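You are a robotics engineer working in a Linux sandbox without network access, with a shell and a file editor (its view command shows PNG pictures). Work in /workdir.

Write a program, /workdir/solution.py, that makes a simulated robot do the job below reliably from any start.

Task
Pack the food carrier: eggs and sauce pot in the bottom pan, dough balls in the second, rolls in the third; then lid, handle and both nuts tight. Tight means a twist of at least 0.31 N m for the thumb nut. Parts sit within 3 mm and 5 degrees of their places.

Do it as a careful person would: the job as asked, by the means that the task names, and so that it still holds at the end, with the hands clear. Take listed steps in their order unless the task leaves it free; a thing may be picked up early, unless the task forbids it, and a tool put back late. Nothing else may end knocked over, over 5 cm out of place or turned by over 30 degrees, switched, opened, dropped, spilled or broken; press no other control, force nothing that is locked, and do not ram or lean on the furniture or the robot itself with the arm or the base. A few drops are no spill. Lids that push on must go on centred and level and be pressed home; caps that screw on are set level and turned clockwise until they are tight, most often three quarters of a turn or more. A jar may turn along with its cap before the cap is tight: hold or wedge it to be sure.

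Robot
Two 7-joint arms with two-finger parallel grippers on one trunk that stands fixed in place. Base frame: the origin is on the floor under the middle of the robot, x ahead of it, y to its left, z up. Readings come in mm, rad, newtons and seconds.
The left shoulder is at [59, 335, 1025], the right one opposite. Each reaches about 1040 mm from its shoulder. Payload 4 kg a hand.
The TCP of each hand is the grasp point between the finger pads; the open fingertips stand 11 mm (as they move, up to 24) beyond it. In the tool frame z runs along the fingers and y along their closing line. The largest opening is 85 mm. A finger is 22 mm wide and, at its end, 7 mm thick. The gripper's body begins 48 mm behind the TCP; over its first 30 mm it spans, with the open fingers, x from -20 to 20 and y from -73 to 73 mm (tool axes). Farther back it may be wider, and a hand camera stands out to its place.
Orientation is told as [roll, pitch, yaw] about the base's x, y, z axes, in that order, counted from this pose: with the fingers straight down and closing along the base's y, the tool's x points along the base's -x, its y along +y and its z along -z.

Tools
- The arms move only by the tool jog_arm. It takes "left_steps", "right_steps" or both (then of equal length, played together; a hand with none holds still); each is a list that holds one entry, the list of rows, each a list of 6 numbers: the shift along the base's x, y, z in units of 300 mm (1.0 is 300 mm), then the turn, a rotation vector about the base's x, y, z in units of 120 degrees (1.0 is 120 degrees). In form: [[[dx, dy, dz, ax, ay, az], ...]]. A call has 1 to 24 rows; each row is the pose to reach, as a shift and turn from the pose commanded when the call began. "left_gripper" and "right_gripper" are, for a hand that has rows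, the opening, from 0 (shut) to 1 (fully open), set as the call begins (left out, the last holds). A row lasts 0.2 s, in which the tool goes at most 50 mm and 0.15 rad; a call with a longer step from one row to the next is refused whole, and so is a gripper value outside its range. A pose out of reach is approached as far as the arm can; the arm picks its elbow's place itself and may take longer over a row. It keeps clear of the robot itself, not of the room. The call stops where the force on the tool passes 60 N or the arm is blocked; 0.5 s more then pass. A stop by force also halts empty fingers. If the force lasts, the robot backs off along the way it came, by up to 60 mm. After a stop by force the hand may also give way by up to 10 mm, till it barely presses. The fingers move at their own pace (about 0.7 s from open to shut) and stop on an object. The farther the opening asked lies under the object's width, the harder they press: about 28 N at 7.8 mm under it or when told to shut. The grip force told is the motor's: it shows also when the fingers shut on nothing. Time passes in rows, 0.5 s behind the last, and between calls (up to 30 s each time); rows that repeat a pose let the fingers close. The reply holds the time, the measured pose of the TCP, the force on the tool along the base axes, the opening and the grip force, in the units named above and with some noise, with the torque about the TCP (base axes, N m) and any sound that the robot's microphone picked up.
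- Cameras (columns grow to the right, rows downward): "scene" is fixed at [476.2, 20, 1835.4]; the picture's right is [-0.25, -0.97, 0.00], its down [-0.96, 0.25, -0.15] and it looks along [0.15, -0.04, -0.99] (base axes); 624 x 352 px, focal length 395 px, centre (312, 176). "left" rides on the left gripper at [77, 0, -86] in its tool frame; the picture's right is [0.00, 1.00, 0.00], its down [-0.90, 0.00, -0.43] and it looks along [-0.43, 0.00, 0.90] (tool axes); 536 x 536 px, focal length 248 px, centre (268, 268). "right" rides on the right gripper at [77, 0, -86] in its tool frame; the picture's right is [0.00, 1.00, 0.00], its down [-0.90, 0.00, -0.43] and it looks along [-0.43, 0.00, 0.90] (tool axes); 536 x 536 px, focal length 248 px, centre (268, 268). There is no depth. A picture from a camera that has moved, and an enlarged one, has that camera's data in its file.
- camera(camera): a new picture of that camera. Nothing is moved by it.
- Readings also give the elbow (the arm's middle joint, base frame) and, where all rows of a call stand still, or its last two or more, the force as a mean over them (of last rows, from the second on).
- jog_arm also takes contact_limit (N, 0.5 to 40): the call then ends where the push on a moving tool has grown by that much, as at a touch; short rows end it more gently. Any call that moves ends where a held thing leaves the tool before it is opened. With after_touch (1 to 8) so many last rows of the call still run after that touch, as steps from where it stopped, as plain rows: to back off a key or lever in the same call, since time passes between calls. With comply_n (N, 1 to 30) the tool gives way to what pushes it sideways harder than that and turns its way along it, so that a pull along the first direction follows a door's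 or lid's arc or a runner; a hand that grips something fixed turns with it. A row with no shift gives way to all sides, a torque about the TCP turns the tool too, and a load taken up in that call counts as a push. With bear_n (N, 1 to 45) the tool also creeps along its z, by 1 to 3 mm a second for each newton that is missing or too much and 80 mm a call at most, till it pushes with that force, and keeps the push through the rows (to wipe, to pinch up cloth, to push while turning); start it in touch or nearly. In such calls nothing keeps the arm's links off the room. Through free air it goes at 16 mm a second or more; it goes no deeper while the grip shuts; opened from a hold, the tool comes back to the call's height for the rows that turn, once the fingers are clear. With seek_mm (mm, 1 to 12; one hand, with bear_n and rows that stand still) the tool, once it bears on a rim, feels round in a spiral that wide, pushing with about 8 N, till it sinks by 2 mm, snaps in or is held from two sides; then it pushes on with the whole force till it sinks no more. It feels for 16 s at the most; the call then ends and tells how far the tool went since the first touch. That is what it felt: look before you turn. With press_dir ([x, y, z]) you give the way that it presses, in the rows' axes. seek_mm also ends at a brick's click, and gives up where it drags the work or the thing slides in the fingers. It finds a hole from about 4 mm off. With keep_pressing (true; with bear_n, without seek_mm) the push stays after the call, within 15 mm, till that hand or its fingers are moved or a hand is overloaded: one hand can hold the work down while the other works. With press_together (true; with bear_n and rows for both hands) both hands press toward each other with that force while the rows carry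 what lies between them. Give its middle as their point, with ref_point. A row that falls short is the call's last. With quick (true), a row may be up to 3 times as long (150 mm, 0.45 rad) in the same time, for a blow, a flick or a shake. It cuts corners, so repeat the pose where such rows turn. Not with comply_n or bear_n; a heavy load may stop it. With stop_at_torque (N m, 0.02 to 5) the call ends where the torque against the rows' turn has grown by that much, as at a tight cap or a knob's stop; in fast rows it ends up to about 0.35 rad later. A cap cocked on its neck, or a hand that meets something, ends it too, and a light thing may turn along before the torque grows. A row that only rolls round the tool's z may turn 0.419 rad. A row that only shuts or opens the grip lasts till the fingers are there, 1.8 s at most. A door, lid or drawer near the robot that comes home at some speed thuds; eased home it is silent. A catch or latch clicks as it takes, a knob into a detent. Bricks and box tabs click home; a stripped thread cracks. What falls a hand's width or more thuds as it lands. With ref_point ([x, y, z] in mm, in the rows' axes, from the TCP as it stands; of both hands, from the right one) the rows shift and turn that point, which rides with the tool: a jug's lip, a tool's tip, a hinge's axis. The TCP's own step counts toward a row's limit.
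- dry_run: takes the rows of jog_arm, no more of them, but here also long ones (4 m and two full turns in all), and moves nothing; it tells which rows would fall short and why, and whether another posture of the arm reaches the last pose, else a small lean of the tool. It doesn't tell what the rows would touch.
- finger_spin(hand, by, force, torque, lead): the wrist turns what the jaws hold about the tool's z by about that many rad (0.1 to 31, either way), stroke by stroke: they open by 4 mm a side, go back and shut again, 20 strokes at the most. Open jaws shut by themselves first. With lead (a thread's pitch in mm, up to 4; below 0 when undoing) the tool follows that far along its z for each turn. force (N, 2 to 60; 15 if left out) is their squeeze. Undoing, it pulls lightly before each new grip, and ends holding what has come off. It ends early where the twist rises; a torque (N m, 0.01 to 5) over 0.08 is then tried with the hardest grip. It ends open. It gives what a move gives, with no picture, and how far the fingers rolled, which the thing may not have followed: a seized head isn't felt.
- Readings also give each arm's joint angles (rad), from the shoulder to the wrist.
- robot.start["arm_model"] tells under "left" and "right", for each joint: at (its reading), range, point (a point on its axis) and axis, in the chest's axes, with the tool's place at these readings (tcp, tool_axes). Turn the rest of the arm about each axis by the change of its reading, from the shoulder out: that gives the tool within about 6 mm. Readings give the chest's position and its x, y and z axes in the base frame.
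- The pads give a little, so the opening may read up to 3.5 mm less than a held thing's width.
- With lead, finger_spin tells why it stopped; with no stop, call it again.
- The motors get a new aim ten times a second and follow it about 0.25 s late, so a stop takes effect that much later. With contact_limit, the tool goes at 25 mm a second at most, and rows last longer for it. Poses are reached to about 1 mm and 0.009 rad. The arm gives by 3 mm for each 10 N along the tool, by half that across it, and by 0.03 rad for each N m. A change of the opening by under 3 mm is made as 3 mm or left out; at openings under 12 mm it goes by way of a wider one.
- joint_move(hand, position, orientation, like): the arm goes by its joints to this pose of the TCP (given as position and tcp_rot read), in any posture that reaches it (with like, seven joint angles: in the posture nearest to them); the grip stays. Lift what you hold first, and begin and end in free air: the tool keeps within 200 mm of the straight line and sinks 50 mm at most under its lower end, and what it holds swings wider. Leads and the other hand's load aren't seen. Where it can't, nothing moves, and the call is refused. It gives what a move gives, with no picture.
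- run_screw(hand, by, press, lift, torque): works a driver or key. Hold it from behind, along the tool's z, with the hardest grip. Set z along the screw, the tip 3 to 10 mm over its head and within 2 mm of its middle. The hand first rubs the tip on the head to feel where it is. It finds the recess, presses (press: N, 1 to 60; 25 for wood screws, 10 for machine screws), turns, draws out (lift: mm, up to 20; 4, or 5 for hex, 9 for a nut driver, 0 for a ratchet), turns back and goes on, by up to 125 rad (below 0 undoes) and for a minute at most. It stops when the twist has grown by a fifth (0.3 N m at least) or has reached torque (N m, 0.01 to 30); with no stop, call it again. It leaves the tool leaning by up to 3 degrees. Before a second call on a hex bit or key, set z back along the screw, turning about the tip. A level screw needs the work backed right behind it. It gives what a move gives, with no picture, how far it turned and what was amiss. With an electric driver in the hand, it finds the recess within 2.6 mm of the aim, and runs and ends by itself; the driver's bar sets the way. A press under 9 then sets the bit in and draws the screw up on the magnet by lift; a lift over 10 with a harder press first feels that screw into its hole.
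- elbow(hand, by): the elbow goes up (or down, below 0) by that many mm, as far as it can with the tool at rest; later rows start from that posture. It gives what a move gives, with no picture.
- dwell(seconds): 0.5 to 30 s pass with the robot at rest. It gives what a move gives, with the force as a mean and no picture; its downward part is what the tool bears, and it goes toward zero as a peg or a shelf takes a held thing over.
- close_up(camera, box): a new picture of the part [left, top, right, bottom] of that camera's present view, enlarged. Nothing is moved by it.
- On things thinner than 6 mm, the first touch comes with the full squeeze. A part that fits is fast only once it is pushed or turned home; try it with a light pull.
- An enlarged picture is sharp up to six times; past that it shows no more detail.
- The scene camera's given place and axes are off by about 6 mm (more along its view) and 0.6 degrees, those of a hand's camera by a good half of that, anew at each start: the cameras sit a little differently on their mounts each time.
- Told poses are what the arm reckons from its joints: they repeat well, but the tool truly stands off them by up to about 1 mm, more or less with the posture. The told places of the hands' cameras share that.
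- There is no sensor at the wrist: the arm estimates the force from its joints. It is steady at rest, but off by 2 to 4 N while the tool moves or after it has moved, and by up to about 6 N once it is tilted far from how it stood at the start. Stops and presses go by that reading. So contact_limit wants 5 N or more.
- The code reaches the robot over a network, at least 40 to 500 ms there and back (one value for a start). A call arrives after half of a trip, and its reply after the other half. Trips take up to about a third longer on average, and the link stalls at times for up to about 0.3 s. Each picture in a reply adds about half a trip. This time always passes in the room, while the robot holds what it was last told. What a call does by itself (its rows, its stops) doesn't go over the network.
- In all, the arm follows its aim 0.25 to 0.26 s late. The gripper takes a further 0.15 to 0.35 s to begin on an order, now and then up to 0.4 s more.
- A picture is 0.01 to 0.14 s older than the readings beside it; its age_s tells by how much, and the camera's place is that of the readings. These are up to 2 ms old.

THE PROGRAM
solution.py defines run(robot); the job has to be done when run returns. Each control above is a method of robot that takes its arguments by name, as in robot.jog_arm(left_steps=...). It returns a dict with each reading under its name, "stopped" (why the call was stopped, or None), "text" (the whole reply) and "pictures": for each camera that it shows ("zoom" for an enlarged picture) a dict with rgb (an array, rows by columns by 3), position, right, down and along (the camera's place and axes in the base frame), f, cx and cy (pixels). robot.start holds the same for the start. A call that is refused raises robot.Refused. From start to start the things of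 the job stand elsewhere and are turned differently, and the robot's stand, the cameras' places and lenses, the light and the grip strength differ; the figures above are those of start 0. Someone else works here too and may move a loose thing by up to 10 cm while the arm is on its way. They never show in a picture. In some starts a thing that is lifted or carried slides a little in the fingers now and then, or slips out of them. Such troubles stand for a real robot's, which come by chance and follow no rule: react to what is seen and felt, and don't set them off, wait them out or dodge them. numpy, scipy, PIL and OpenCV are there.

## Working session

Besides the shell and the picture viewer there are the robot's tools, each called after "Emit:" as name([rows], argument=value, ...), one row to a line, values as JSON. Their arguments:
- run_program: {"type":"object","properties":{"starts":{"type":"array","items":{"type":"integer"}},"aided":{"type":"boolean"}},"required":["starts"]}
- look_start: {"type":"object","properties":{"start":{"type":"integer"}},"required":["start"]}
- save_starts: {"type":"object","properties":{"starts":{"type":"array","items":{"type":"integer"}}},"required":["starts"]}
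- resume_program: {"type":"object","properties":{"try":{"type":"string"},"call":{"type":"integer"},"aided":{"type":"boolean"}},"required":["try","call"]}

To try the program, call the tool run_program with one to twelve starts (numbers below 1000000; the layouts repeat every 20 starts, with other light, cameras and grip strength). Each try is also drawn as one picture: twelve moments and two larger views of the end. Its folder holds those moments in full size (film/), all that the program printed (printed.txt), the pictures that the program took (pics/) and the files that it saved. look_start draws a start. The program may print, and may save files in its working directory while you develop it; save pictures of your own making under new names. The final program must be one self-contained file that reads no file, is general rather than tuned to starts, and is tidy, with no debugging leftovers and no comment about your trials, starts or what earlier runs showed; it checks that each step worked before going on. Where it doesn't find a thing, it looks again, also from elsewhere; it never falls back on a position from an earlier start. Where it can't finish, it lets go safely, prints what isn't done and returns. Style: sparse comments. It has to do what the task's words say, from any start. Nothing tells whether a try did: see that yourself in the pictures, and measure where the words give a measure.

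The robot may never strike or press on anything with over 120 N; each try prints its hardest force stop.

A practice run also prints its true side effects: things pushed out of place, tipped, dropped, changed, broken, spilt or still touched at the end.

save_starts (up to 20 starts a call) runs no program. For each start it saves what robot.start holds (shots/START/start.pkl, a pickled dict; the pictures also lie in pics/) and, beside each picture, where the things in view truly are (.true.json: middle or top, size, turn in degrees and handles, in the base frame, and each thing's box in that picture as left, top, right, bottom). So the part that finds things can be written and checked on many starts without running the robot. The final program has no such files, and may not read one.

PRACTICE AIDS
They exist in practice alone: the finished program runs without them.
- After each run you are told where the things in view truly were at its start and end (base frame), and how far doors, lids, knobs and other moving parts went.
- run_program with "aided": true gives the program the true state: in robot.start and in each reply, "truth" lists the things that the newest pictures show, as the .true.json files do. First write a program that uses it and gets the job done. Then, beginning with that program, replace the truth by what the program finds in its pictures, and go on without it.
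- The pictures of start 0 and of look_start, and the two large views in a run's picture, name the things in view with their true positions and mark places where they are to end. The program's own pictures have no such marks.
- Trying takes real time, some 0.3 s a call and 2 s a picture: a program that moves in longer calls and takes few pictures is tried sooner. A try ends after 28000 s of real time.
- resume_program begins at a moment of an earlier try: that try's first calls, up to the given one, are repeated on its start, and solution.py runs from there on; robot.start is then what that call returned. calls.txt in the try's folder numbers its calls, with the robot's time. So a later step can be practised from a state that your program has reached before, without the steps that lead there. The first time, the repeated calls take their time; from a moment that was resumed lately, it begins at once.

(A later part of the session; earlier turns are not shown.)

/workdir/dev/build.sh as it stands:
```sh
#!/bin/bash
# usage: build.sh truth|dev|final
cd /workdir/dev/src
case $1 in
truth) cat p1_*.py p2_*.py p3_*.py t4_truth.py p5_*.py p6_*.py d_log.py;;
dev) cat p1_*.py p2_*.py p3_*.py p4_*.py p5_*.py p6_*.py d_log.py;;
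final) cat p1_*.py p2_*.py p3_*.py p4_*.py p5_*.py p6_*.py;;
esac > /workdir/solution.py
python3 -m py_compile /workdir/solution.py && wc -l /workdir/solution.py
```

```bash
cd /workdir; sed -n 341,670p dev/src/p6*
```

```text
                T = pose(food.place + 19 * UP, aim(hand.bearing(food.place) + turn, pitch)) @ pose(-fingertip(0) * UP)
                touch = steps[np.argmax(food.distance(carried(T, points) - steps[:, None]).min(1) > 0)]
                path = np.array([shifted(T, s - touch) for s in line(-5 * way(angle), far, 8)])
                if (self.room_in_pan(carried(path, points), but=food).min() > 2
                        and hand.reaches(shifted(path, 50 * UP)).all()):
                    askew = abs(wrap(angle - hand.bearing(food.place) - turn, 180))
                    yield won - 0.02 * (abs(turn) + pitch + askew), path[0], path[-1]

    def make_room(self, hand):
        options = [push for food in self.packed_food() for push in self.pushes(hand, food)]
        if not options:
            return
        _, start, end = max(options, key=lambda o: o[0])
        self.travel(hand, shifted(start, 50 * UP), 0)
        if hand.lower(50, limit=5):
            hand.follow([end], step=3, contact_limit=5)
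        hand.rise(start[2, 3] + 50 - hand.place[2], step=10)
        self.travel(hand, hand.station)
        hand.set_gap(60)
        self.look_into_pan(hand)

    def pack(self, kind, count):
        if any(t.lost for t in self.all(kind)):
            self.look_into_pan(self.nearest_hand(self.carrier.place))
        if len(self.all(kind, packed=True)) >= count:
            return
        food = self.next_loose(kind)
        hand = self.nearest_hand(food.place)
        self.make_way(hand)
        for least in (2.5, 2, 0, -2):
            plans = self.food_plans(hand, kind, least)
            if plans:
                break
            self.make_room(hand)
        else:
            raise Trouble(f'no room for the {kind}')
        goal = inv(self.carrier.pose) @ self.pick(hand, food, plans)
        above = at_height(goal, rim_height(self.tier) + 14)
        self.travel(hand, self.carrier.pose @ above @ hand.grip)
        self.see_carrier(hand.look().without(carried(hand.held, food.hull())))
        self.travel(hand, self.carrier.pose @ above @ hand.grip)
        hand.lower(above[2, 3] - goal[2, 3], limit=5)
        if hand.held[2, 3] > self.level + goal[2, 3] + 8:
            hand.rise(self.level + above[2, 3] - hand.held[2, 3], step=10)
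            raise Trouble(f'the {kind} did not go into the pan')
        self.let_go(hand)
        hand.rise(above[2, 3] - goal[2, 3], step=10)
        self.look_into_pan(hand)
        if len(self.all(kind, packed=True)) < count:
            raise Trouble(f'the {kind} is not in the pan')

    # ------------------------------------------------------------ pans, lid and handle

    def measure_carrier(self, hand):
        self.make_way(hand)
        for again, (height, back) in enumerate([(140, 20), (170, 60), (120, 90)]):
            self.view_from_above(hand, self.on_carrier(z=ROD_TIP)[:3, 3], height, back)
            self.see_carrier(hand.look(), afresh=again > 1)
            T = find_rods([hand.look(self.on_carrier(x, 0, ROD_TIP)[:3, 3], 4) for x in (-ROD, ROD)], self.carrier)
            if T is not None:
                return self.carrier_is_at(T)
        raise Trouble('the rod tips are not to be seen')

    def usable(self, hand, seat, grips, kind, hover):
        """The plans whose grips the arm reaches from the hover down to the seat."""
        goal, above = self.on_carrier(z=seat), self.on_carrier(z=hover)
        points = hand_points(GAPS[kind][2])
        return [(goal, g) for g in grips if hand.reaches(goal @ g) and hand.reaches(above @ g)
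                and clearance(carried(goal @ g, points), [self.carrier]) > 5]

    def line_up(self, hand, target):
        """Brings the load to a pose, measuring how it sits in the fingers."""
        for _ in range(3):
            hand.see_load()
            hand.settle(target @ hand.grip)
            before = hand.grip
            hand.see_load()
            d = difference(hand.pose @ inv(before), hand.held)
            if norm(d[:2]) < 0.5 and norm(d[3:]) < 0.01:
                break

    def sink_to(self, hand, seat, step):
        """Lowers the load till it bears. Returns whether it then sits on its seat."""
        hand.lower(hand.held[2, 3] - self.level - seat + 4, limit=8, step=step)
        hand.see_load()
        off = difference(self.on_carrier(z=seat), hand.held)
        return off[2] < PROUD[hand.load.kind] and norm(off[3:5]) < np.radians(3)

    def thread_on(self, hand, seat):
        """Slides the load down both rods to its seat."""
        kind = hand.load.kind
        hover = ROD_TIP - HOLE_TOP[kind] + 13
        self.travel(hand, self.on_carrier(z=hover + 8) @ hand.grip)
        for x, y, turn in ((0, 0, 0), (0, 0, 0.8), (0, 0, -0.8), (0, 1.4, 0), (0, -1.4, 0), (1.4, 0, 0), (-1.4, 0, 0)):
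            self.line_up(hand, self.on_carrier(x, y, hover, turn))
            before = hand.grip
            if hand.lower(20, limit=5, step=2):
                hand.see_load()
                if norm(difference(before, hand.grip)[3:]) < 0.03 and self.sink_to(hand, seat, 6):
                    return
            hand.move(self.on_carrier(x, y, hover + 4, turn) @ hand.grip, step=8)
        raise Trouble(f'the {kind} does not go down the rods')

    def leave_seated(self, hand, seat):
        thing = self.let_go(hand)
        thing.pose = self.on_carrier(z=seat)
        hand.rise(35, step=10)

    def check_seat(self, kind, seat):
        hand = min(self.hands, key=lambda hand: norm(hand.place - self.carrier.place))
        self.view_from_above(hand, self.on_carrier(z=seat + self.all(kind)[0].height)[:3, 3], 170)
        view = hand.look()
        self.see_carrier(view)
        if not is_seated(view, kind, self.on_carrier(z=seat)):
            raise Trouble(f'the {kind} is not seen on its seat')

    def stack_pan(self, tier):
        seat = rim_height(tier) - PAN_HEIGHT
        if self.tier < tier:
            pan = self.next_loose('pan')
            hand = self.nearest_hand(pan.place)
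            self.measure_carrier(hand)
            bearing = hand.bearing(self.carrier.place) - self.carrier.yaw
            grips = [pan_grip(bearing + side * off, bearing + side * (off - 90), pitch)
                     for pitch, off, side in product((26, 32), (47, 57, 37, 27, 67), (1, -1))]
            self.pick(hand, pan, self.usable(hand, seat, grips, 'pan', ROD_TIP - EAR_TOP + 20))
            self.thread_on(hand, seat)
            self.leave_seated(hand, seat)
        self.check_seat('pan', seat)

    def put_lid(self):
        if self.all('lid', packed=True):
            return self.check_seat('lid', LID_SEAT)
        lid = self.next_loose('lid')
        hand = self.nearest_hand(lid.place)
        self.measure_carrier(hand)
        bearing = hand.bearing(lid.place) - self.carrier.yaw
        grips = [lid_grip(bearing + turn, pitch) for turn, pitch in product((0, -15, 15, -30, 30), (28, 33))]
        self.pick(hand, lid, self.usable(hand, LID_SEAT, grips, 'lid', LID_SEAT + 30))
        self.travel(hand, self.on_carrier(z=LID_SEAT + 25) @ hand.grip)
        for x, y in NEAR_MISSES:
            self.line_up(hand, self.on_carrier(x, y, LID_SEAT + 11))
            if self.sink_to(hand, LID_SEAT, 2):
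                self.leave_seated(hand, LID_SEAT)
                return self.check_seat('lid', LID_SEAT)
            hand.rise(12, step=6)
        raise Trouble('the lid does not go into the pan')

    def put_handle(self):
        if not self.all('handle', packed=True):
            handle = self.next_loose('handle')
            hand = self.nearest_hand(handle.place)
            self.measure_carrier(hand)
            grips = [handle_grip(yaw, pitch, roll) for pitch, roll, yaw in product((6, 12), (-25, 25), (0, 180))]
            self.pick(hand, handle, self.usable(hand, HANDLE_SEAT, grips, 'handle', ROD_TIP - BAR_TOP + 20))
            self.thread_on(hand, HANDLE_SEAT)
            self.leave_seated(hand, HANDLE_SEAT)
        self.check_seat('handle', HANDLE_SEAT)

    # ------------------------------------------------------------ nuts

    def rod_of(self, hand):
        return ROD * np.sign(self.carrier.pose[1, 0] * hand.shoulder[1])

    def nut_of(self, hand):
        rod = self.on_carrier(self.rod_of(hand))[:3, 3]
        return next((t for t in self.all('nut', packed=True) if norm((t.place - rod)[:2]) < 30), None)

    def start_nut(self, hand):
        """Fetches a nut and sets it on this hand's rod."""
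        if self.nut_of(hand):
            return
        self.measure_carrier(hand)
        tip = self.on_carrier(self.rod_of(hand), 0, ROD_TIP)[:3, 3]
        nut = min([self.next_loose('nut')] + [t for t in self.all('nut', packed=False) if not t.lost],
                  key=lambda t: norm(t.place - hand.shoulder))
        yaw = hand.bearing(tip)
        self.pick(hand, nut, [(upright(tip, yaw), nut_grip(0))])
        self.travel(hand, upright(tip + 20 * UP, yaw) @ hand.grip)
        for x, y in NEAR_MISSES:
            self.line_up(hand, upright(tip + (x, y, 5), yaw))
            hand.lower(5 + NUT_HEIGHT + 3, limit=5, step=2)
            if hand.held[2, 3] < tip[2] - 10:
                self.let_go(hand)
                # The thread takes the nut once its top is level with the rod's.
                nut.pose = upright(tip - NUT_HEIGHT * UP, nut.yaw)
                return hand.back_off(50)
            hand.rise(8, step=4)
        raise Trouble('the nut does not go on its rod')

    def nut_hold(self, hand, nut, lead):
        """The grip on two flats of the nut whose heading is nearest to lead past the shoulder's."""
        yaw = hand.bearing(nut.place) + lead
        return upright(nut.place, yaw + wrap(nut.yaw - yaw, 30)) @ nut_grip(0)

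    def see_nut(self, hand, slack=0.0):
        """Measures this hand's nut. Returns how far its flats have turned, within 15 degrees."""
        nut = self.nut_of(hand)
        seen = fit_nut(hand.look(nut.place + NUT_HEIGHT * UP, 3), nut.pose)
        turned = wrap(heading(seen[:3, 0]) - nut.yaw, 30)
        place = at_height(seen, nut.place[2])[:3, 3]
        nut.pose = upright(place if norm(place - nut.place) > slack else nut.place, nut.yaw + turned)
        return turned

    def reach_for_nut(self, hand, lead):
        nut = self.nut_of(hand)
        self.travel(hand, self.nut_hold(hand, nut, lead) @ pose(-45 * UP), GAPS['nut'][2])
        self.see_nut(hand)
        T = self.nut_hold(hand, nut, lead)
        hand.move(T @ pose(-40 * UP))
        if not hand.follow([T], step=5, contact_limit=6):
            raise Trouble('the fingers landed on the nut')
        self.take_nut(hand, lead)

    def take_nut(self, hand, lead):
        nut = self.nut_of(hand)
        hand.set_gap(GAPS['nut'][2])
        T = self.nut_hold(hand, nut, lead)
        turn = wrap(heading(T[:3, 1]) - heading(hand.pose[:3, 1]))
        start = shifted(hand.pose, -nut.place)
        hand.move(*[upright(nut.place, turn * k / 10) @ start for k in range(1, 10) if abs(turn) > 8], T, rest=1)
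        hand.set_gap(0)
        if not 25 < hand.gap < 33:
            raise Trouble('the fingers missed the nut')

    def stroke(self, hand):
        """Turns the nut on, and ends holding it from this hand's side.
        Returns whether the nut stayed put, and whether the twist rose to that of a tight nut."""
        nut = self.nut_of(hand)
        if hand.side == 'left':
            self.take_nut(hand, STROKE / 2)
        sink = np.clip(nut.place[2] - self.level - NUT_SEAT, 0, PITCH * STROKE / 360)
        undone = hand.swing(nut.place, -STROKE, sink, stop_at_torque=TIGHT)
        if undone:
            hand.swing(nut.place, undone)
        stuck = abs(self.see_nut(hand, slack=2)) < 4
        nut.pose = shifted(nut.pose, -sink * (not stuck) * UP)
        if hand.side == 'right':
            self.take_nut(hand, STROKE / 2)
        return stuck, bool(undone)

    def tighten(self):
        """The hands turn their nuts in turn, so that one of them always holds the carrier still."""
        leads = dict(zip(self.hands, (-STROKE / 2, STROKE / 2)))
        for hand in self.hands:
            self.reach_for_nut(hand, leads[hand])
        stuck, felt = dict.fromkeys(self.hands, 0), dict.fromkeys(self.hands, False)
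        for hand in self.hands * 40:
            if stuck[hand] < (2 if felt[hand] else 5):
                stayed, rose = self.stroke(hand)
                stuck[hand], felt[hand] = (stuck[hand] + 1, felt[hand] or rose) if stayed else (0, False)
        for hand in self.hands:
            hand.set_gap(GAPS['nut'][2])
        for hand in self.hands:
            hand.back_off(50)
        if min(stuck.values()) < 2 or not all(felt.values()):
            raise Trouble('a nut does not come tight')
        if max(self.nut_of(hand).place[2] for hand in self.hands) > self.level + NUT_SEAT + 2.5:
            raise Trouble('a nut binds above its seat')

    # ------------------------------------------------------------ the whole

    def put_down(self, hand):
        """Sets the load back where it was taken."""
        self.travel(hand, shifted(hand.load.pose @ hand.grip, 40 * UP))
        hand.lower(42, limit=5)
        self.let_go(hand, packed=False)
        hand.rise(60)

    def free_hands(self):
        for hand in self.hands:
            hand.set_gap(hand.asked)
            if hand.load and hand.holds():
                self.put_down(hand)
            elif hand.load:
                hand.load.lost, hand.load = True, None
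            elif hand.asked < 20:
                hand.set_gap(hand.gap + 10)

    def attempt(self, step, *args):
        for tries_left in range(3, -1, -1):
            try:
                return step(*args)
            except Trouble as trouble:
                if not tries_left:
                    raise
                print(f'{self.todo[0]}: {trouble}; trying again')
            self.free_hands()
            self.survey()

    def work(self):
        for hand in self.hands:
            hand.unfold()
        self.survey()
        self.attempt(self.measure_carrier, self.nearest_hand(self.next_loose('pot').place))
        for tier, foods in enumerate(MENU):
            if tier:
                self.attempt(self.stack_pan, tier)
                self.todo.pop(0)
            for i, kind in enumerate(foods):
                self.attempt(self.pack, kind, foods[:i + 1].count(kind))
            self.todo.pop(0)
        for step in (self.put_lid, self.put_handle):
            self.attempt(step)
            self.todo.pop(0)
        for hand in self.hands:
            self.attempt(self.start_nut, hand)
        self.attempt(self.tighten)
        self.todo.pop(0)

    def withdraw(self):
        self.free_hands()
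        for hand in self.hands:
            self.travel(hand, hand.station, 85)


def run(robot):
    job = Job(robot)
    for part in (job.work, job.withdraw):
        try:
            part()
        except (Trouble, robot.Refused) as trouble:
            print(f'Stopped: {trouble}')
    print('Not done: ' + ', '.join(job.todo) if job.todo else 'The carrier is packed.')
```

```bash
cd /workdir; ls runs/043_start302/pics | tail -20; ls runs/043_start305/pics | grep png | tail -50 | tr '\n' ' '; python3 - <<'E'
from PIL import Image
import glob
fs=sorted(glob.glob('runs/043_start302/pics/*.png'))[-6:]
print(fs)
W=Image.new('RGB',(536*3,536*2))
for i,f in enumerate(fs): W.paste(Image.open(f).resize((536,536)),(536*(i%3),536*(i//3)))
W.save('tmp/m302.png')
E
```

```text
123_zoom.json
123_zoom.png
124_left.json
124_left.png
127_zoom.json
127_zoom.png
128_left.json
128_left.png
132_left.json
132_left.png
136_right.json
136_right.png
138_right.json
138_right.png
148_right.json
148_right.png
152_right.json
152_right.png
155_right.json
155_right.png
215_zoom.png 216_left.png 218_zoom.png 219_left.png 221_zoom.png 222_left.png 227_left.png 230_right.png 232_right.png 241_right.png 248_right.png 249_zoom.png 258_right.png 259_zoom.png 268_right.png 269_zoom.png 278_right.png 279_zoom.png 287_right.png 288_zoom.png 294_left.png 295_right.png 304_right.png 305_zoom.png 313_right.png 314_zoom.png 323_right.png 324_zoom.png 334_right.png 335_zoom.png 340_left.png 341_right.png 350_right.png 351_zoom.png 359_right.png 360_zoom.png 369_right.png 370_zoom.png 378_right.png 379_zoom.png 385_left.png 386_right.png 394_right.png 395_zoom.png 404_right.png 405_zoom.png 413_right.png 414_zoom.png 423_right.png 424_zoom.png ['runs/043_start302/pics/132_left.png', 'runs/043_start302/pics/136_right.png',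 'runs/043_start302/pics/138_right.png', 'runs/043_start302/pics/148_right.png', 'runs/043_start302/pics/152_right.png', 'runs/043_start302/pics/155_right.png']
```

View /workdir/tmp/m302.png

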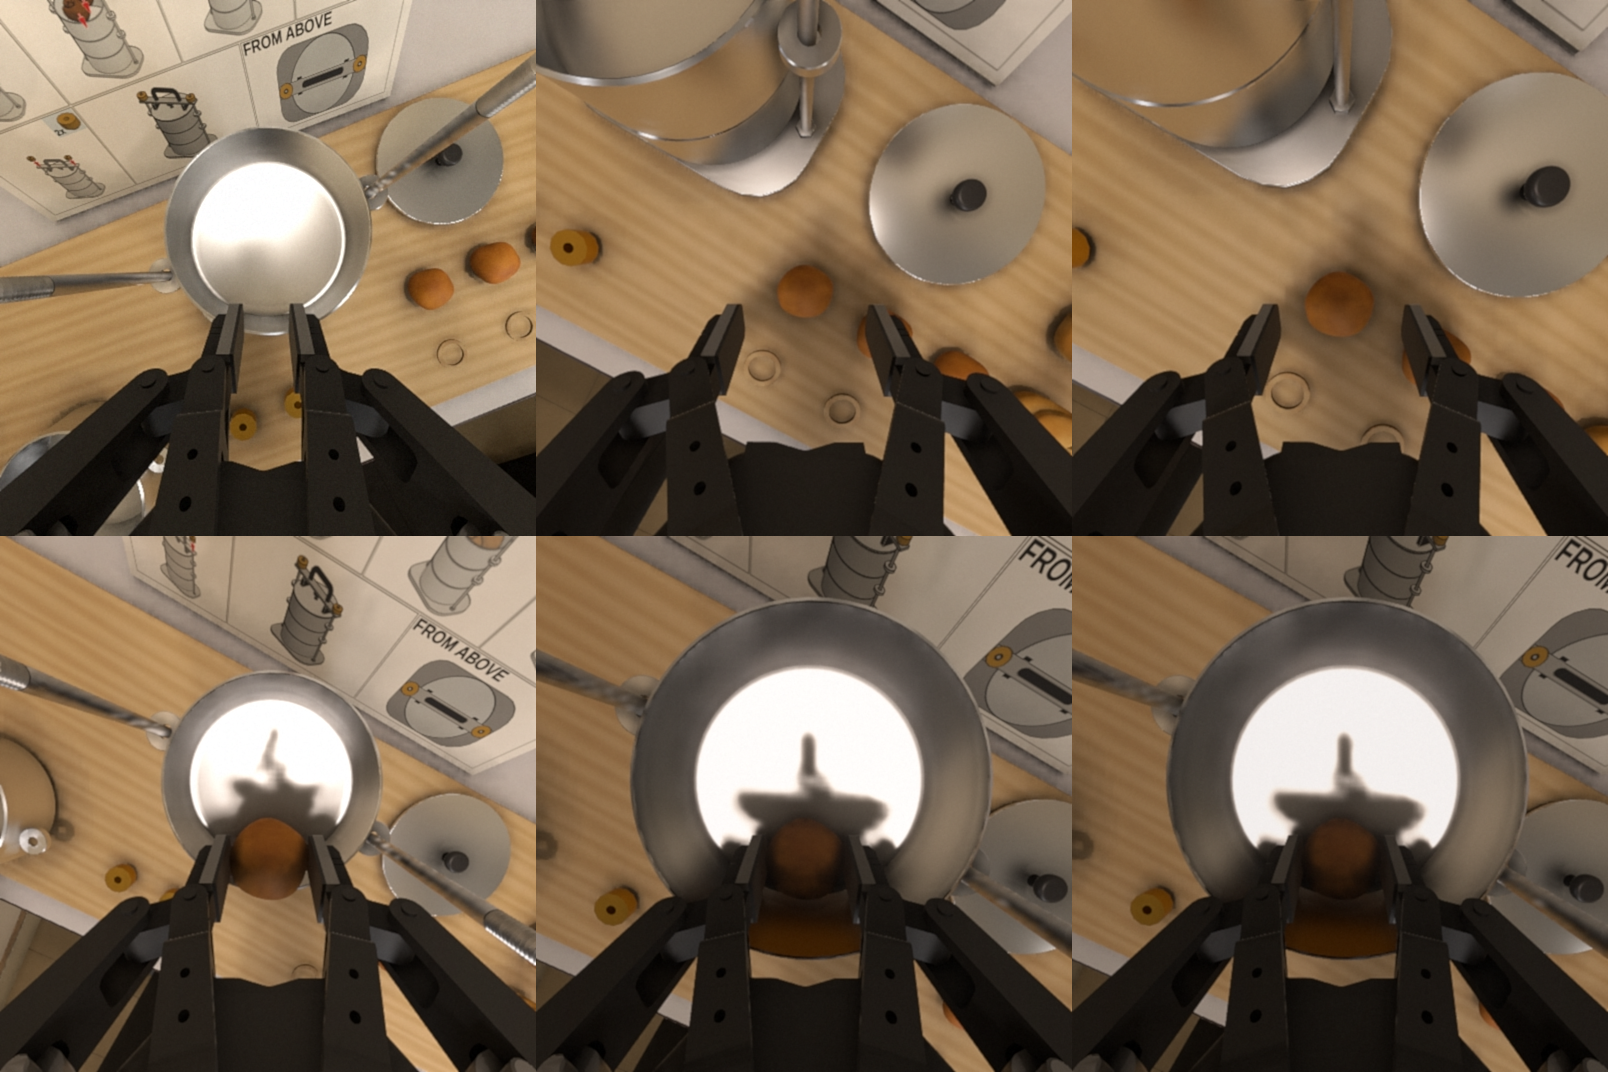

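View /workdir/runs/043_start305/film.png

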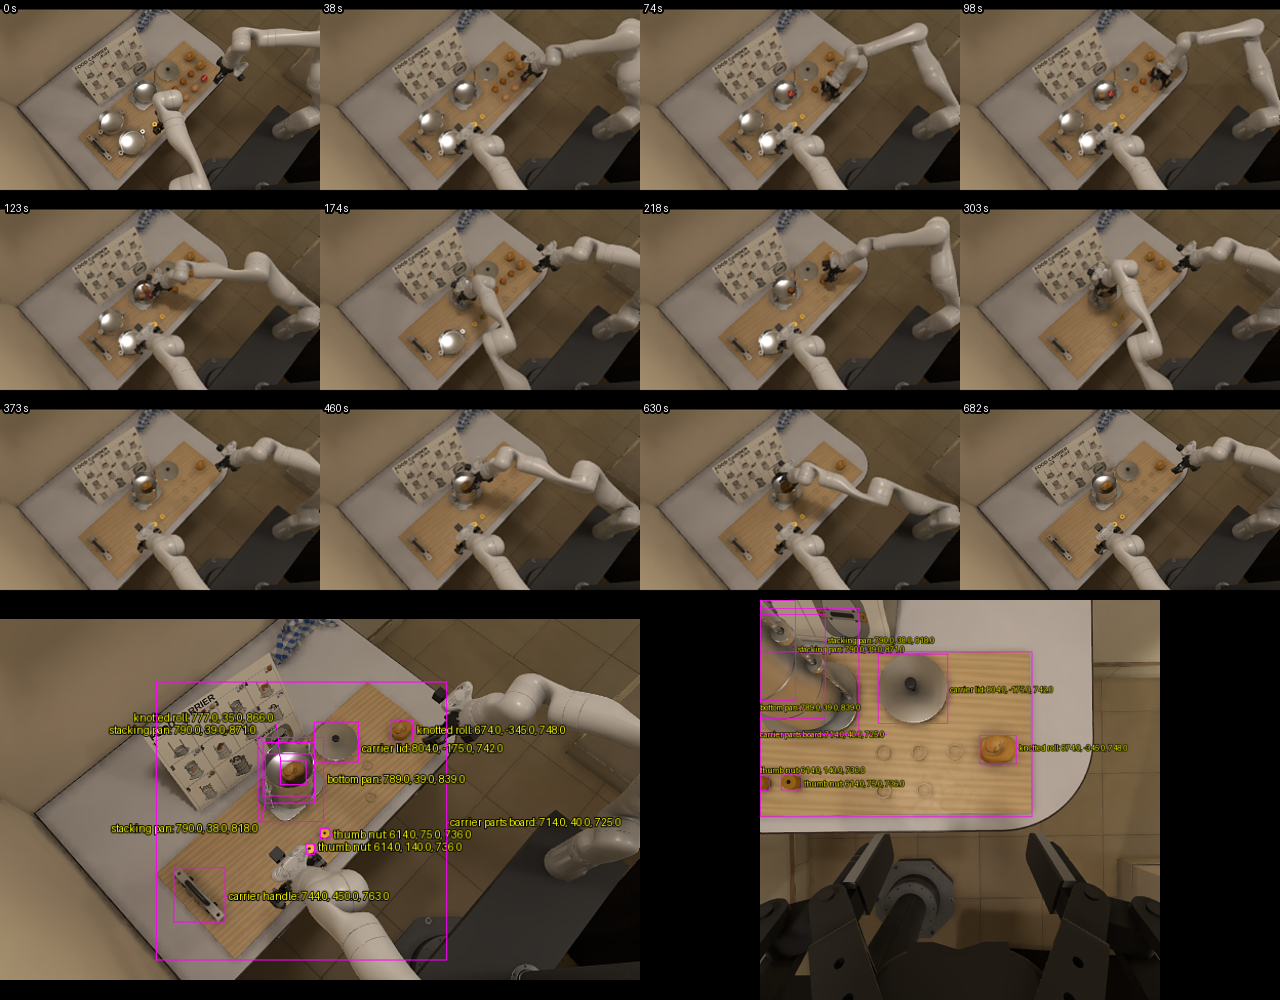

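```bash
cd /workdir; python3 - <<'E'
from PIL import Image, ImageDraw
ns=['232_right','241_right','248_right','249_zoom','259_zoom','269_zoom','279_zoom','288_zoom','424_zoom']
W=Image.new('RGB',(500*3,500*3))
for i,n in enumerate(ns):
    im=Image.open(f'runs/043_start305/pics/{n}.png').resize((500,500)); ImageDraw.Draw(im).text((5,5),n,fill='yellow')
    W.paste(im,(500*(i%3),500*(i//3)))
W.save('tmp/m305.png')
E
sed -n 185,250p runs/043_start305/calls.txt | tr '\n' ';'; ls dev
```

```text
185 314.6 s camera;186 318.2 s jog_arm;187 318.5 s close_up;188 318.8 s camera;189 321.3 s jog_arm;190 322.9 s jog_arm;191 325.6 s jog_arm;192 325.8 s camera;193 328.7 s jog_arm;194 332.4 s jog_arm;195 332.6 s camera;196 334.4 s jog_arm;197 334.7 s camera;198 335.8 s jog_arm;199 337.9 s jog_arm;200 339.4 s jog_arm;201 340.7 s jog_arm;202 342.1 s jog_arm;203 343.5 s jog_arm;204 349.2 s jog_arm;205 349.4 s camera;206 350.7 s jog_arm;207 353.9 s jog_arm;208 355.2 s jog_arm;209 357.5 s jog_arm;210 359.5 s jog_arm;211 359.8 s camera;212 360.2 s close_up;213 363.6 s jog_arm;214 366.3 s jog_arm;215 367.6 s jog_arm;216 369.4 s jog_arm;217 372.9 s jog_arm;218 374.6 s jog_arm;219 377.6 s jog_arm;220 377.8 s camera;221 378.2 s close_up;222 382.0 s jog_arm;223 384.7 s jog_arm;224 386.1 s jog_arm;225 387.6 s jog_arm;226 391.1 s jog_arm;227 392.9 s jog_arm;228 395.9 s jog_arm;229 396.1 s camera;230 396.5 s close_up;231 400.1 s jog_arm;232 402.9 s jog_arm;233 404.1 s jog_arm;234 405.6 s jog_arm;235 409.2 s jog_arm;236 410.9 s jog_arm;237 413.9 s jog_arm;238 414.1 s camera;239 414.5 s close_up;240 418.0 s jog_arm;241 420.6 s jog_arm;242 422.0 s jog_arm;243 423.5 s jog_arm;244 427.1 s jog_arm;245 428.7 s jog_arm;246 431.6 s jog_arm;247 431.8 s camera;248 432.4 s close_up;249 433.5 s jog_arm;250 434.4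 s jog_arm;ba.py
base.py
base2.py
build.sh
calib.py
data.py
ed.py
gripmodel.py
kin.py
lint.py
mock.py
mont.py
off.py
par.sh
res.py
solution_023.py
src
src_018
src_023
src_025
src_029
src_039
src_043
t_cam.py
t_carrier.py
t_find.py
t_held.py
t_holds.py
t_packed.py
t_plan.py
t_refit.py
t_refit2.py
t_rods.py
tr.py
x_soft.py
x_soft2.py
x_soft3.py
x_soft4.py
x_soft5.py
x_soft6.py
x_twist.py
```

View /workdir/tmp/m305.png

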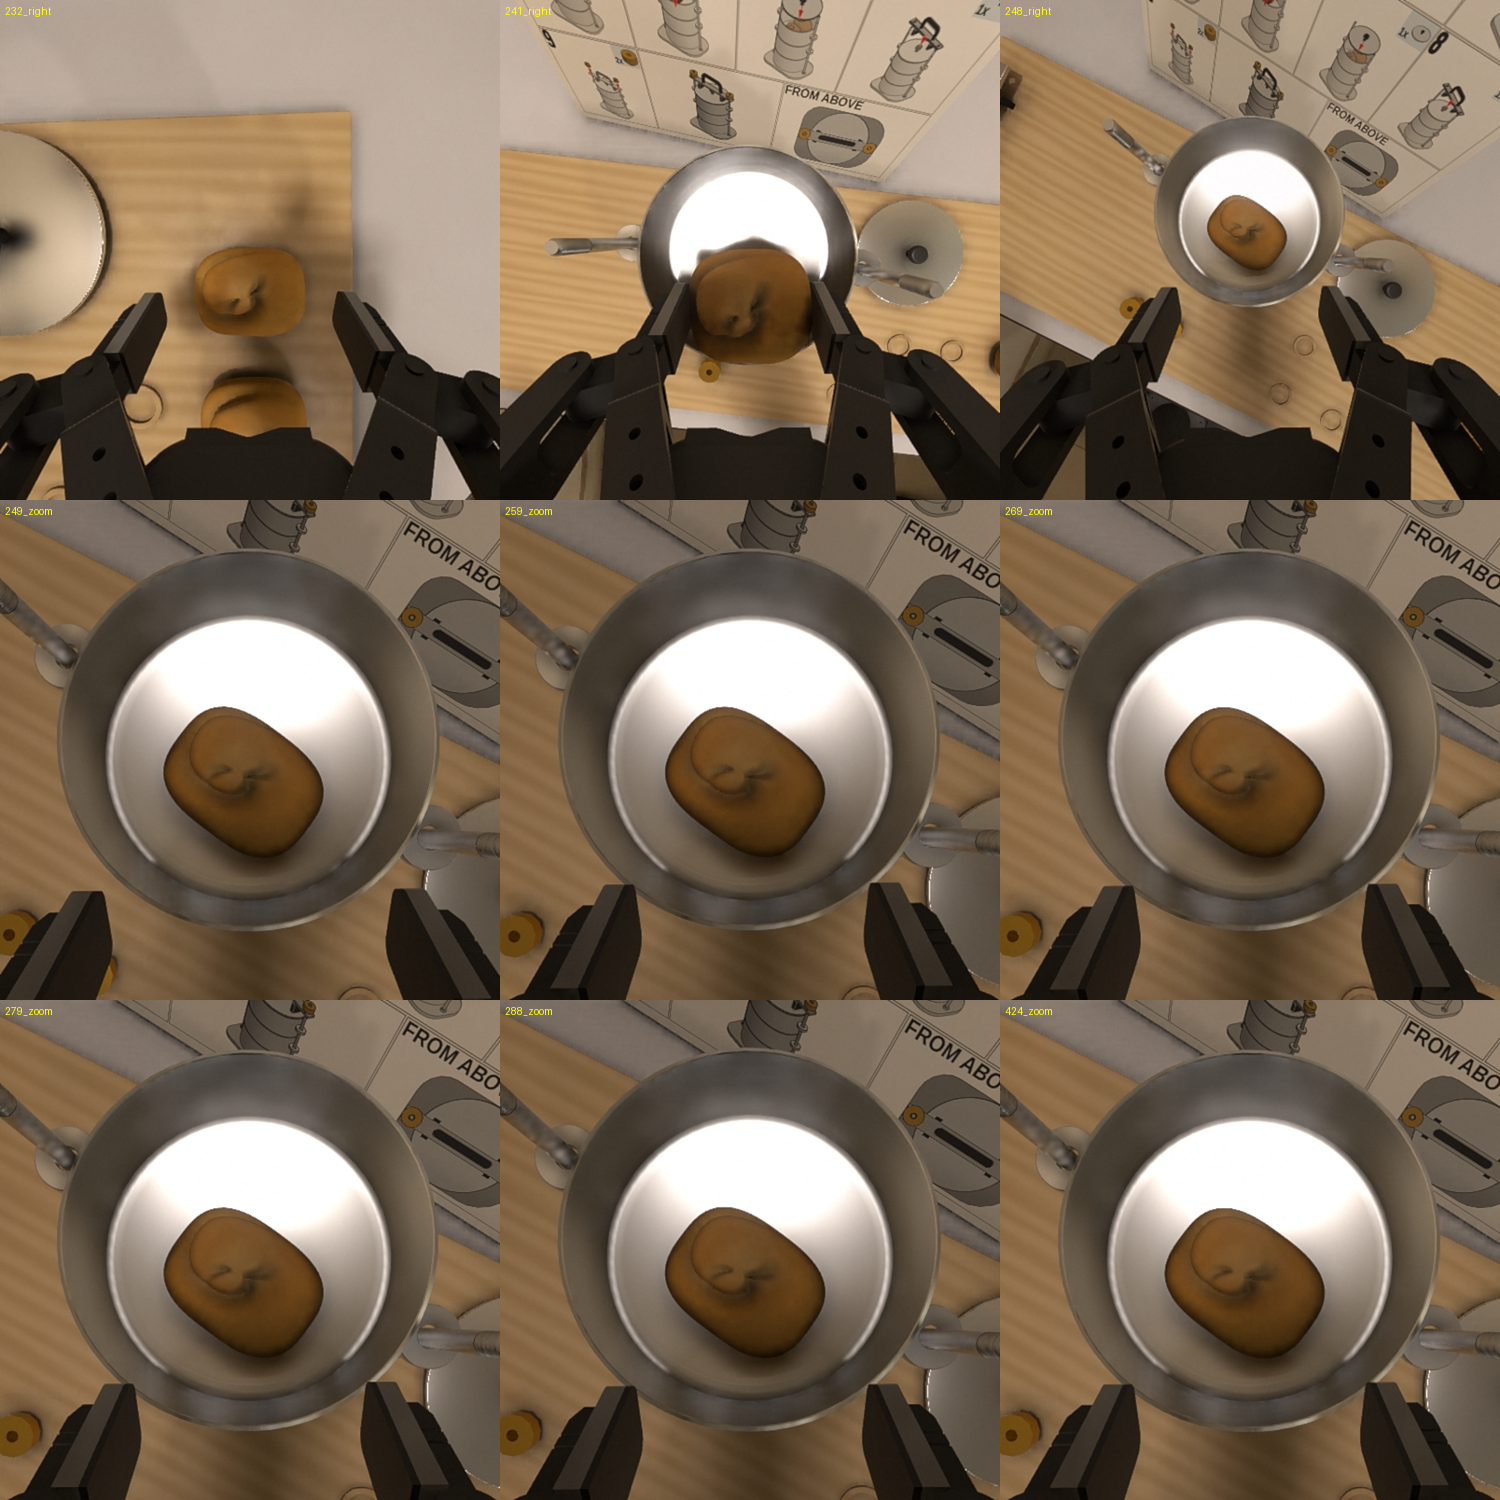

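```bash
cd /workdir; dev/build.sh dev; cat dev/tr.py dev/t_holds.py dev/off.py dev/ed.py
```

```text
1723 /workdir/solution.py
import sys,pickle,re,numpy as np
# tr.py run from to [kinds]: trace with truth
d=sys.argv[1]; a,b=int(sys.argv[2]),int(sys.argv[3]); kinds=sys.argv[4].split(',') if len(sys.argv)>4 else []
L={e['n']:e for e in pickle.load(open(f'/workdir/runs/{d}/log.pkl','rb'))}
for l in open(f'/workdir/runs/{d}/trace.txt'):
    m=re.match(r'(\d+) ',l)
    if not m:
        if a<=n<=b: print(l.rstrip())
        continue
    n=int(m.group(1))
    if a<=n<=b:
        l=re.sub(r' q \[.*?\]','',l.rstrip()); l=re.sub(r' M \[.*?\]','',l) if 'M' not in kinds else l
        l=re.sub(r'\s+',' ',l).replace('stopped in row','row').replace('; the commanded pose is now the measured one','').replace(', ',' ')
        if n in L and L[n]['truth']:
            S={(t['name'][-4:],*map(int,t['centre']),int(t['yaw']),t['tilt']) for t in L[n]['truth'] if any(k in t['name'] for k in kinds)}
            l+=' '+' '.join('%s(%d %d %d y%d t%d)'%s for s in sorted(S))
        print(l[:260])
exec(open('/workdir/dev/data.py').read())
def held_score(view, kind, held, k=0.8):
    outline = seen_outline(view, OUTLINES[kind], held)[:, 0]
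    inside = carried(held, k * outline + (1-k) * outline.mean(0))
    c=view.colour(inside[view.sees(inside)])
    return has_colour(kind, c).mean(), (c[:,0]>COLOURS[kind][0]).mean(), (c[:,0]>0.6*COLOURS[kind][0]).mean()
for run in [f'023_start{s}' for s in range(1,7)]:
    L=load(run)
    for i,e in enumerate(L):
        if e['load'] in ('ball','roll') and e['tag'].startswith('pack') and 'pick' not in e['tag']:
            out=[]
            for f in (e,L[i-1],L[i-2]):
                out.append('%.2f/%.2f/%.2f'%held_score(view_of(f),e['load'],f['tool']@inv(e['grip'])))
            print(run[-1],e['n'],e['load'],*out)
import numpy as np, cv2, json, pickle
from scipy.spatial.transform import Rotation as Rot
from scipy.optimize import least_squares
np.set_printoptions(suppress=True,linewidth=200,precision=2)
s,c=np.sin(np.radians(25.5)),np.cos(np.radians(25.5))
CAMR=np.array([[0,1,0],[-c,0,-s],[-s,0,c]]).T
MOUNT=pickle.load(open('/workdir/tmp/grip.pkl','rb'))[1]
class V:
    def __init__(s,path,side,start=0,off=(0,0,0)):
        j=json.load(open(path+'.json')); s.rgb=cv2.imread(path+'.png')[...,::-1].copy()
        m=MOUNT[f'shots/{start}{side}']; Rt=np.array([j['right'],j['down'],j['along']]).T; T=Rt@CAMR.T
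        s.p=np.array(j['position'])+T@(m[:3]+[.2,0,-.15])-off; s.R=Rt@Rot.from_rotvec(m[3:6]).as_matrix(); s.f=j['f']; s.c=np.array([j['cx'],j['cy']])
    def proj(s,X):
        v=(np.array(X,float)-s.p)@s.R; return s.c+s.f*v[...,:2]/v[...,2:]
    def hit(s,uv,ax,val):
        d=s.R@np.r_[(np.array(uv)-s.c)/s.f,1]; return s.p+d*(val-s.p[ax])/d[ax]
def circ(c,r,z,n=90):
    a=np.linspace(0,2*np.pi,n); return np.c_[c[0]+r*np.cos(a),c[1]+r*np.sin(a),np.full(n,z)]
def draw(v,curves,k=1.5):
    im=cv2.resize(v.rgb,None,fx=k,fy=k,interpolation=cv2.INTER_CUBIC)
    for C in curves:
        for u in v.proj(C)*k-.5:
            if np.abs(u).max()<5000: cv2.circle(im,tuple((u*16).astype(int)),12,(0,255,0),-1,cv2.LINE_AA,4)
    return im
def sub(f, pairs):
    f='/workdir/dev/src/'+f
    s=open(f).read()
    for a,b in pairs:
        if isinstance(a,tuple):
            assert s.count(a[0])==1,(a,s.count(a[0]))
            i=s.index(a[0]); j=s.index(a[1],i) if a[1] else len(s)
            s=s[:i]+b+s[j:]
        else:
            assert s.count(a)==1,(a,s.count(a))
            s=s.replace(a,b)
    open(f,'w').write(s)
```

Emit:
run_program(starts=[305,302,309], aided=true)

```text
start 305: the program ran to its end; ended at 690 s after 370 calls; force stops 0; side effects: none; picture: runs/044_start305/film.png
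truly, at the start (base frame, mm): stacking pan middle [629.0, 305.0, 757.0], turned -90.0 degrees; stacking pan middle [799.0, 305.0, 757.0], turned -90.0 degrees; boiled egg middle [594.0, -113.0, 748.0], turned -88.0 degrees; boiled egg middle [594.0, -198.0, 748.0], turned -88.0 degrees; sauce pot middle [594.0, -280.0, 747.0], turned -90.0 degrees; dough ball middle [678.0, -107.0, 745.0], turned -84.0 degrees; dough ball middle [678.0, -182.0, 745.0], turned -84.0 degrees; dough ball middle [678.0, -257.0, 745.0], turned -84.0 degrees; knotted roll middle [674.0, -345.0, 748.0], turned -90.0 degrees; knotted roll middle [764.0, -345.0, 748.0], turned -90.0 degrees; carrier lid middle [804.0, -175.0, 742.0], turned -90.0 degrees; carrier handle middle [744.0, 450.0, 763.0], turned 0.0 degrees; thumb nut middle [614.0, 140.0, 736.0], turned -90.0 degrees; thumb nut middle [614.0, 75.0, 736.0], turned -90.0 degrees; carrier parts board middle [714.0, 40.0, 725.0], turned -90.0 degrees; bottom pan middle [789.0, 40.0, 839.0], turned -90.0 degrees
truly, at the end (base frame, mm): stacking pan middle [789.0, 39.0, 871.0], turned -90.0 degrees; stacking pan middle [789.0, 39.0, 818.0], turned -90.0 degrees; knotted roll middle [674.0, -345.0, 748.0], turned -90.0 degrees; knotted roll middle [777.0, 37.0, 866.0], turned -94.0 degrees; carrier lid middle [804.0, -175.0, 742.0], turned -90.0 degrees; carrier handle middle [744.0, 450.0, 763.0], turned 0.0 degrees; thumb nut middle [614.0, 140.0, 736.0], turned -90.0 degrees; thumb nut middle [614.0, 75.0, 736.0], turned -90.0 degrees; carrier parts board middle [714.0, 40.0, 725.0], turned -90.0 degrees; bottom pan middle [789.0, 39.0, 839.0], turned -90.0 degrees
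rolls: no room for the roll [call 240]; trying again
rolls: no room for the roll [call 282]; trying again
rolls: no room for the roll [call 324]; trying again
Stopped: no room for the roll [call 366]
Not done: rolls, lid, handle, nuts
calls 370 time 689.4 cpu 42

start 302: the program ran to its end; ended at 1001 s after 624 calls; force stops 0; side effects: none; picture: runs/044_start302/film.png
truly, at the start (base frame, mm): stacking pan middle [629.0, 305.0, 757.0], turned -90.0 degrees; stacking pan middle [799.0, 305.0, 757.0], turned -90.0 degrees; boiled egg middle [594.0, -113.0, 748.0], turned -88.0 degrees; boiled egg middle [594.0, -198.0, 748.0], turned -88.0 degrees; sauce pot middle [594.0, -280.0, 747.0], turned -90.0 degrees; dough ball middle [678.0, -107.0, 745.0], turned -84.0 degrees; dough ball middle [678.0, -182.0, 745.0], turned -84.0 degrees; dough ball middle [678.0, -257.0, 745.0], turned -84.0 degrees; knotted roll middle [674.0, -345.0, 748.0], turned -90.0 degrees; knotted roll middle [764.0, -345.0, 748.0], turned -90.0 degrees; carrier lid middle [804.0, -175.0, 742.0], turned -90.0 degrees; carrier handle middle [744.0, 450.0, 763.0], turned 0.0 degrees; thumb nut middle [614.0, 140.0, 736.0], turned -90.0 degrees; thumb nut middle [614.0, 75.0, 736.0], turned -90.0 degrees; carrier parts board middle [714.0, 40.0, 725.0], turned -90.0 degrees; bottom pan middle [789.0, 40.0, 839.0], turned -90.0 degrees
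truly, at the end (base frame, mm): stacking pan middle [790.0, 37.0, 871.0], turned -92.0 degrees; stacking pan middle [790.0, 37.0, 818.0], turned -92.0 degrees; carrier lid middle [790.0, 37.0, 908.0], turned -92.0 degrees; carrier handle middle [790.0, 38.0, 937.0], turned -92.0 degrees; thumb nut middle [792.0, 120.0, 937.0], turned -129.0 degrees; thumb nut middle [786.0, -45.0, 937.0], turned 105.0 degrees; carrier parts board middle [714.0, 40.0, 725.0], turned -90.0 degrees; bottom pan middle [789.0, 37.0, 839.0], turned -92.0 degrees
The carrier is packed.
calls 624 time 1001.4 cpu 40

start 309: the program ran to its end; ended at 1000 s after 599 calls; force stops 0; side effects: none; picture: runs/044_start309/film.png
truly, at the start (base frame, mm): stacking pan middle [629.0, 305.0, 757.0], turned -90.0 degrees; stacking pan middle [799.0, 305.0, 757.0], turned -90.0 degrees; boiled egg middle [594.0, -113.0, 748.0], turned -88.0 degrees; boiled egg middle [594.0, -198.0, 748.0], turned -88.0 degrees; sauce pot middle [594.0, -280.0, 747.0], turned -90.0 degrees; dough ball middle [678.0, -107.0, 745.0], turned -84.0 degrees; dough ball middle [678.0, -182.0, 745.0], turned -84.0 degrees; dough ball middle [678.0, -257.0, 745.0], turned -84.0 degrees; knotted roll middle [674.0, -345.0, 748.0], turned -90.0 degrees; knotted roll middle [764.0, -345.0, 748.0], turned -90.0 degrees; carrier lid middle [804.0, -175.0, 742.0], turned -90.0 degrees; carrier handle middle [744.0, 450.0, 763.0], turned 0.0 degrees; thumb nut middle [614.0, 140.0, 736.0], turned -90.0 degrees; thumb nut middle [614.0, 75.0, 736.0], turned -90.0 degrees
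truly, at the end (base frame, mm): stacking pan middle [791.0, 39.0, 871.0], turned -91.0 degrees; stacking pan middle [790.0, 39.0, 818.0], turned -90.0 degrees; carrier lid middle [791.0, 40.0, 908.0], turned -90.0 degrees; carrier handle middle [790.0, 40.0, 937.0], turned -91.0 degrees; thumb nut middle [790.0, 122.0, 937.0], turned -86.0 degrees; thumb nut middle [789.0, -44.0, 937.0], turned -112.0 degrees; carrier parts board middle [714.0, 40.0, 725.0], turned -90.0 degrees; bottom pan middle [790.0, 39.0, 839.0], turned -91.0 degrees
The carrier is packed.
calls 599 time 999.6 cpu 40
```

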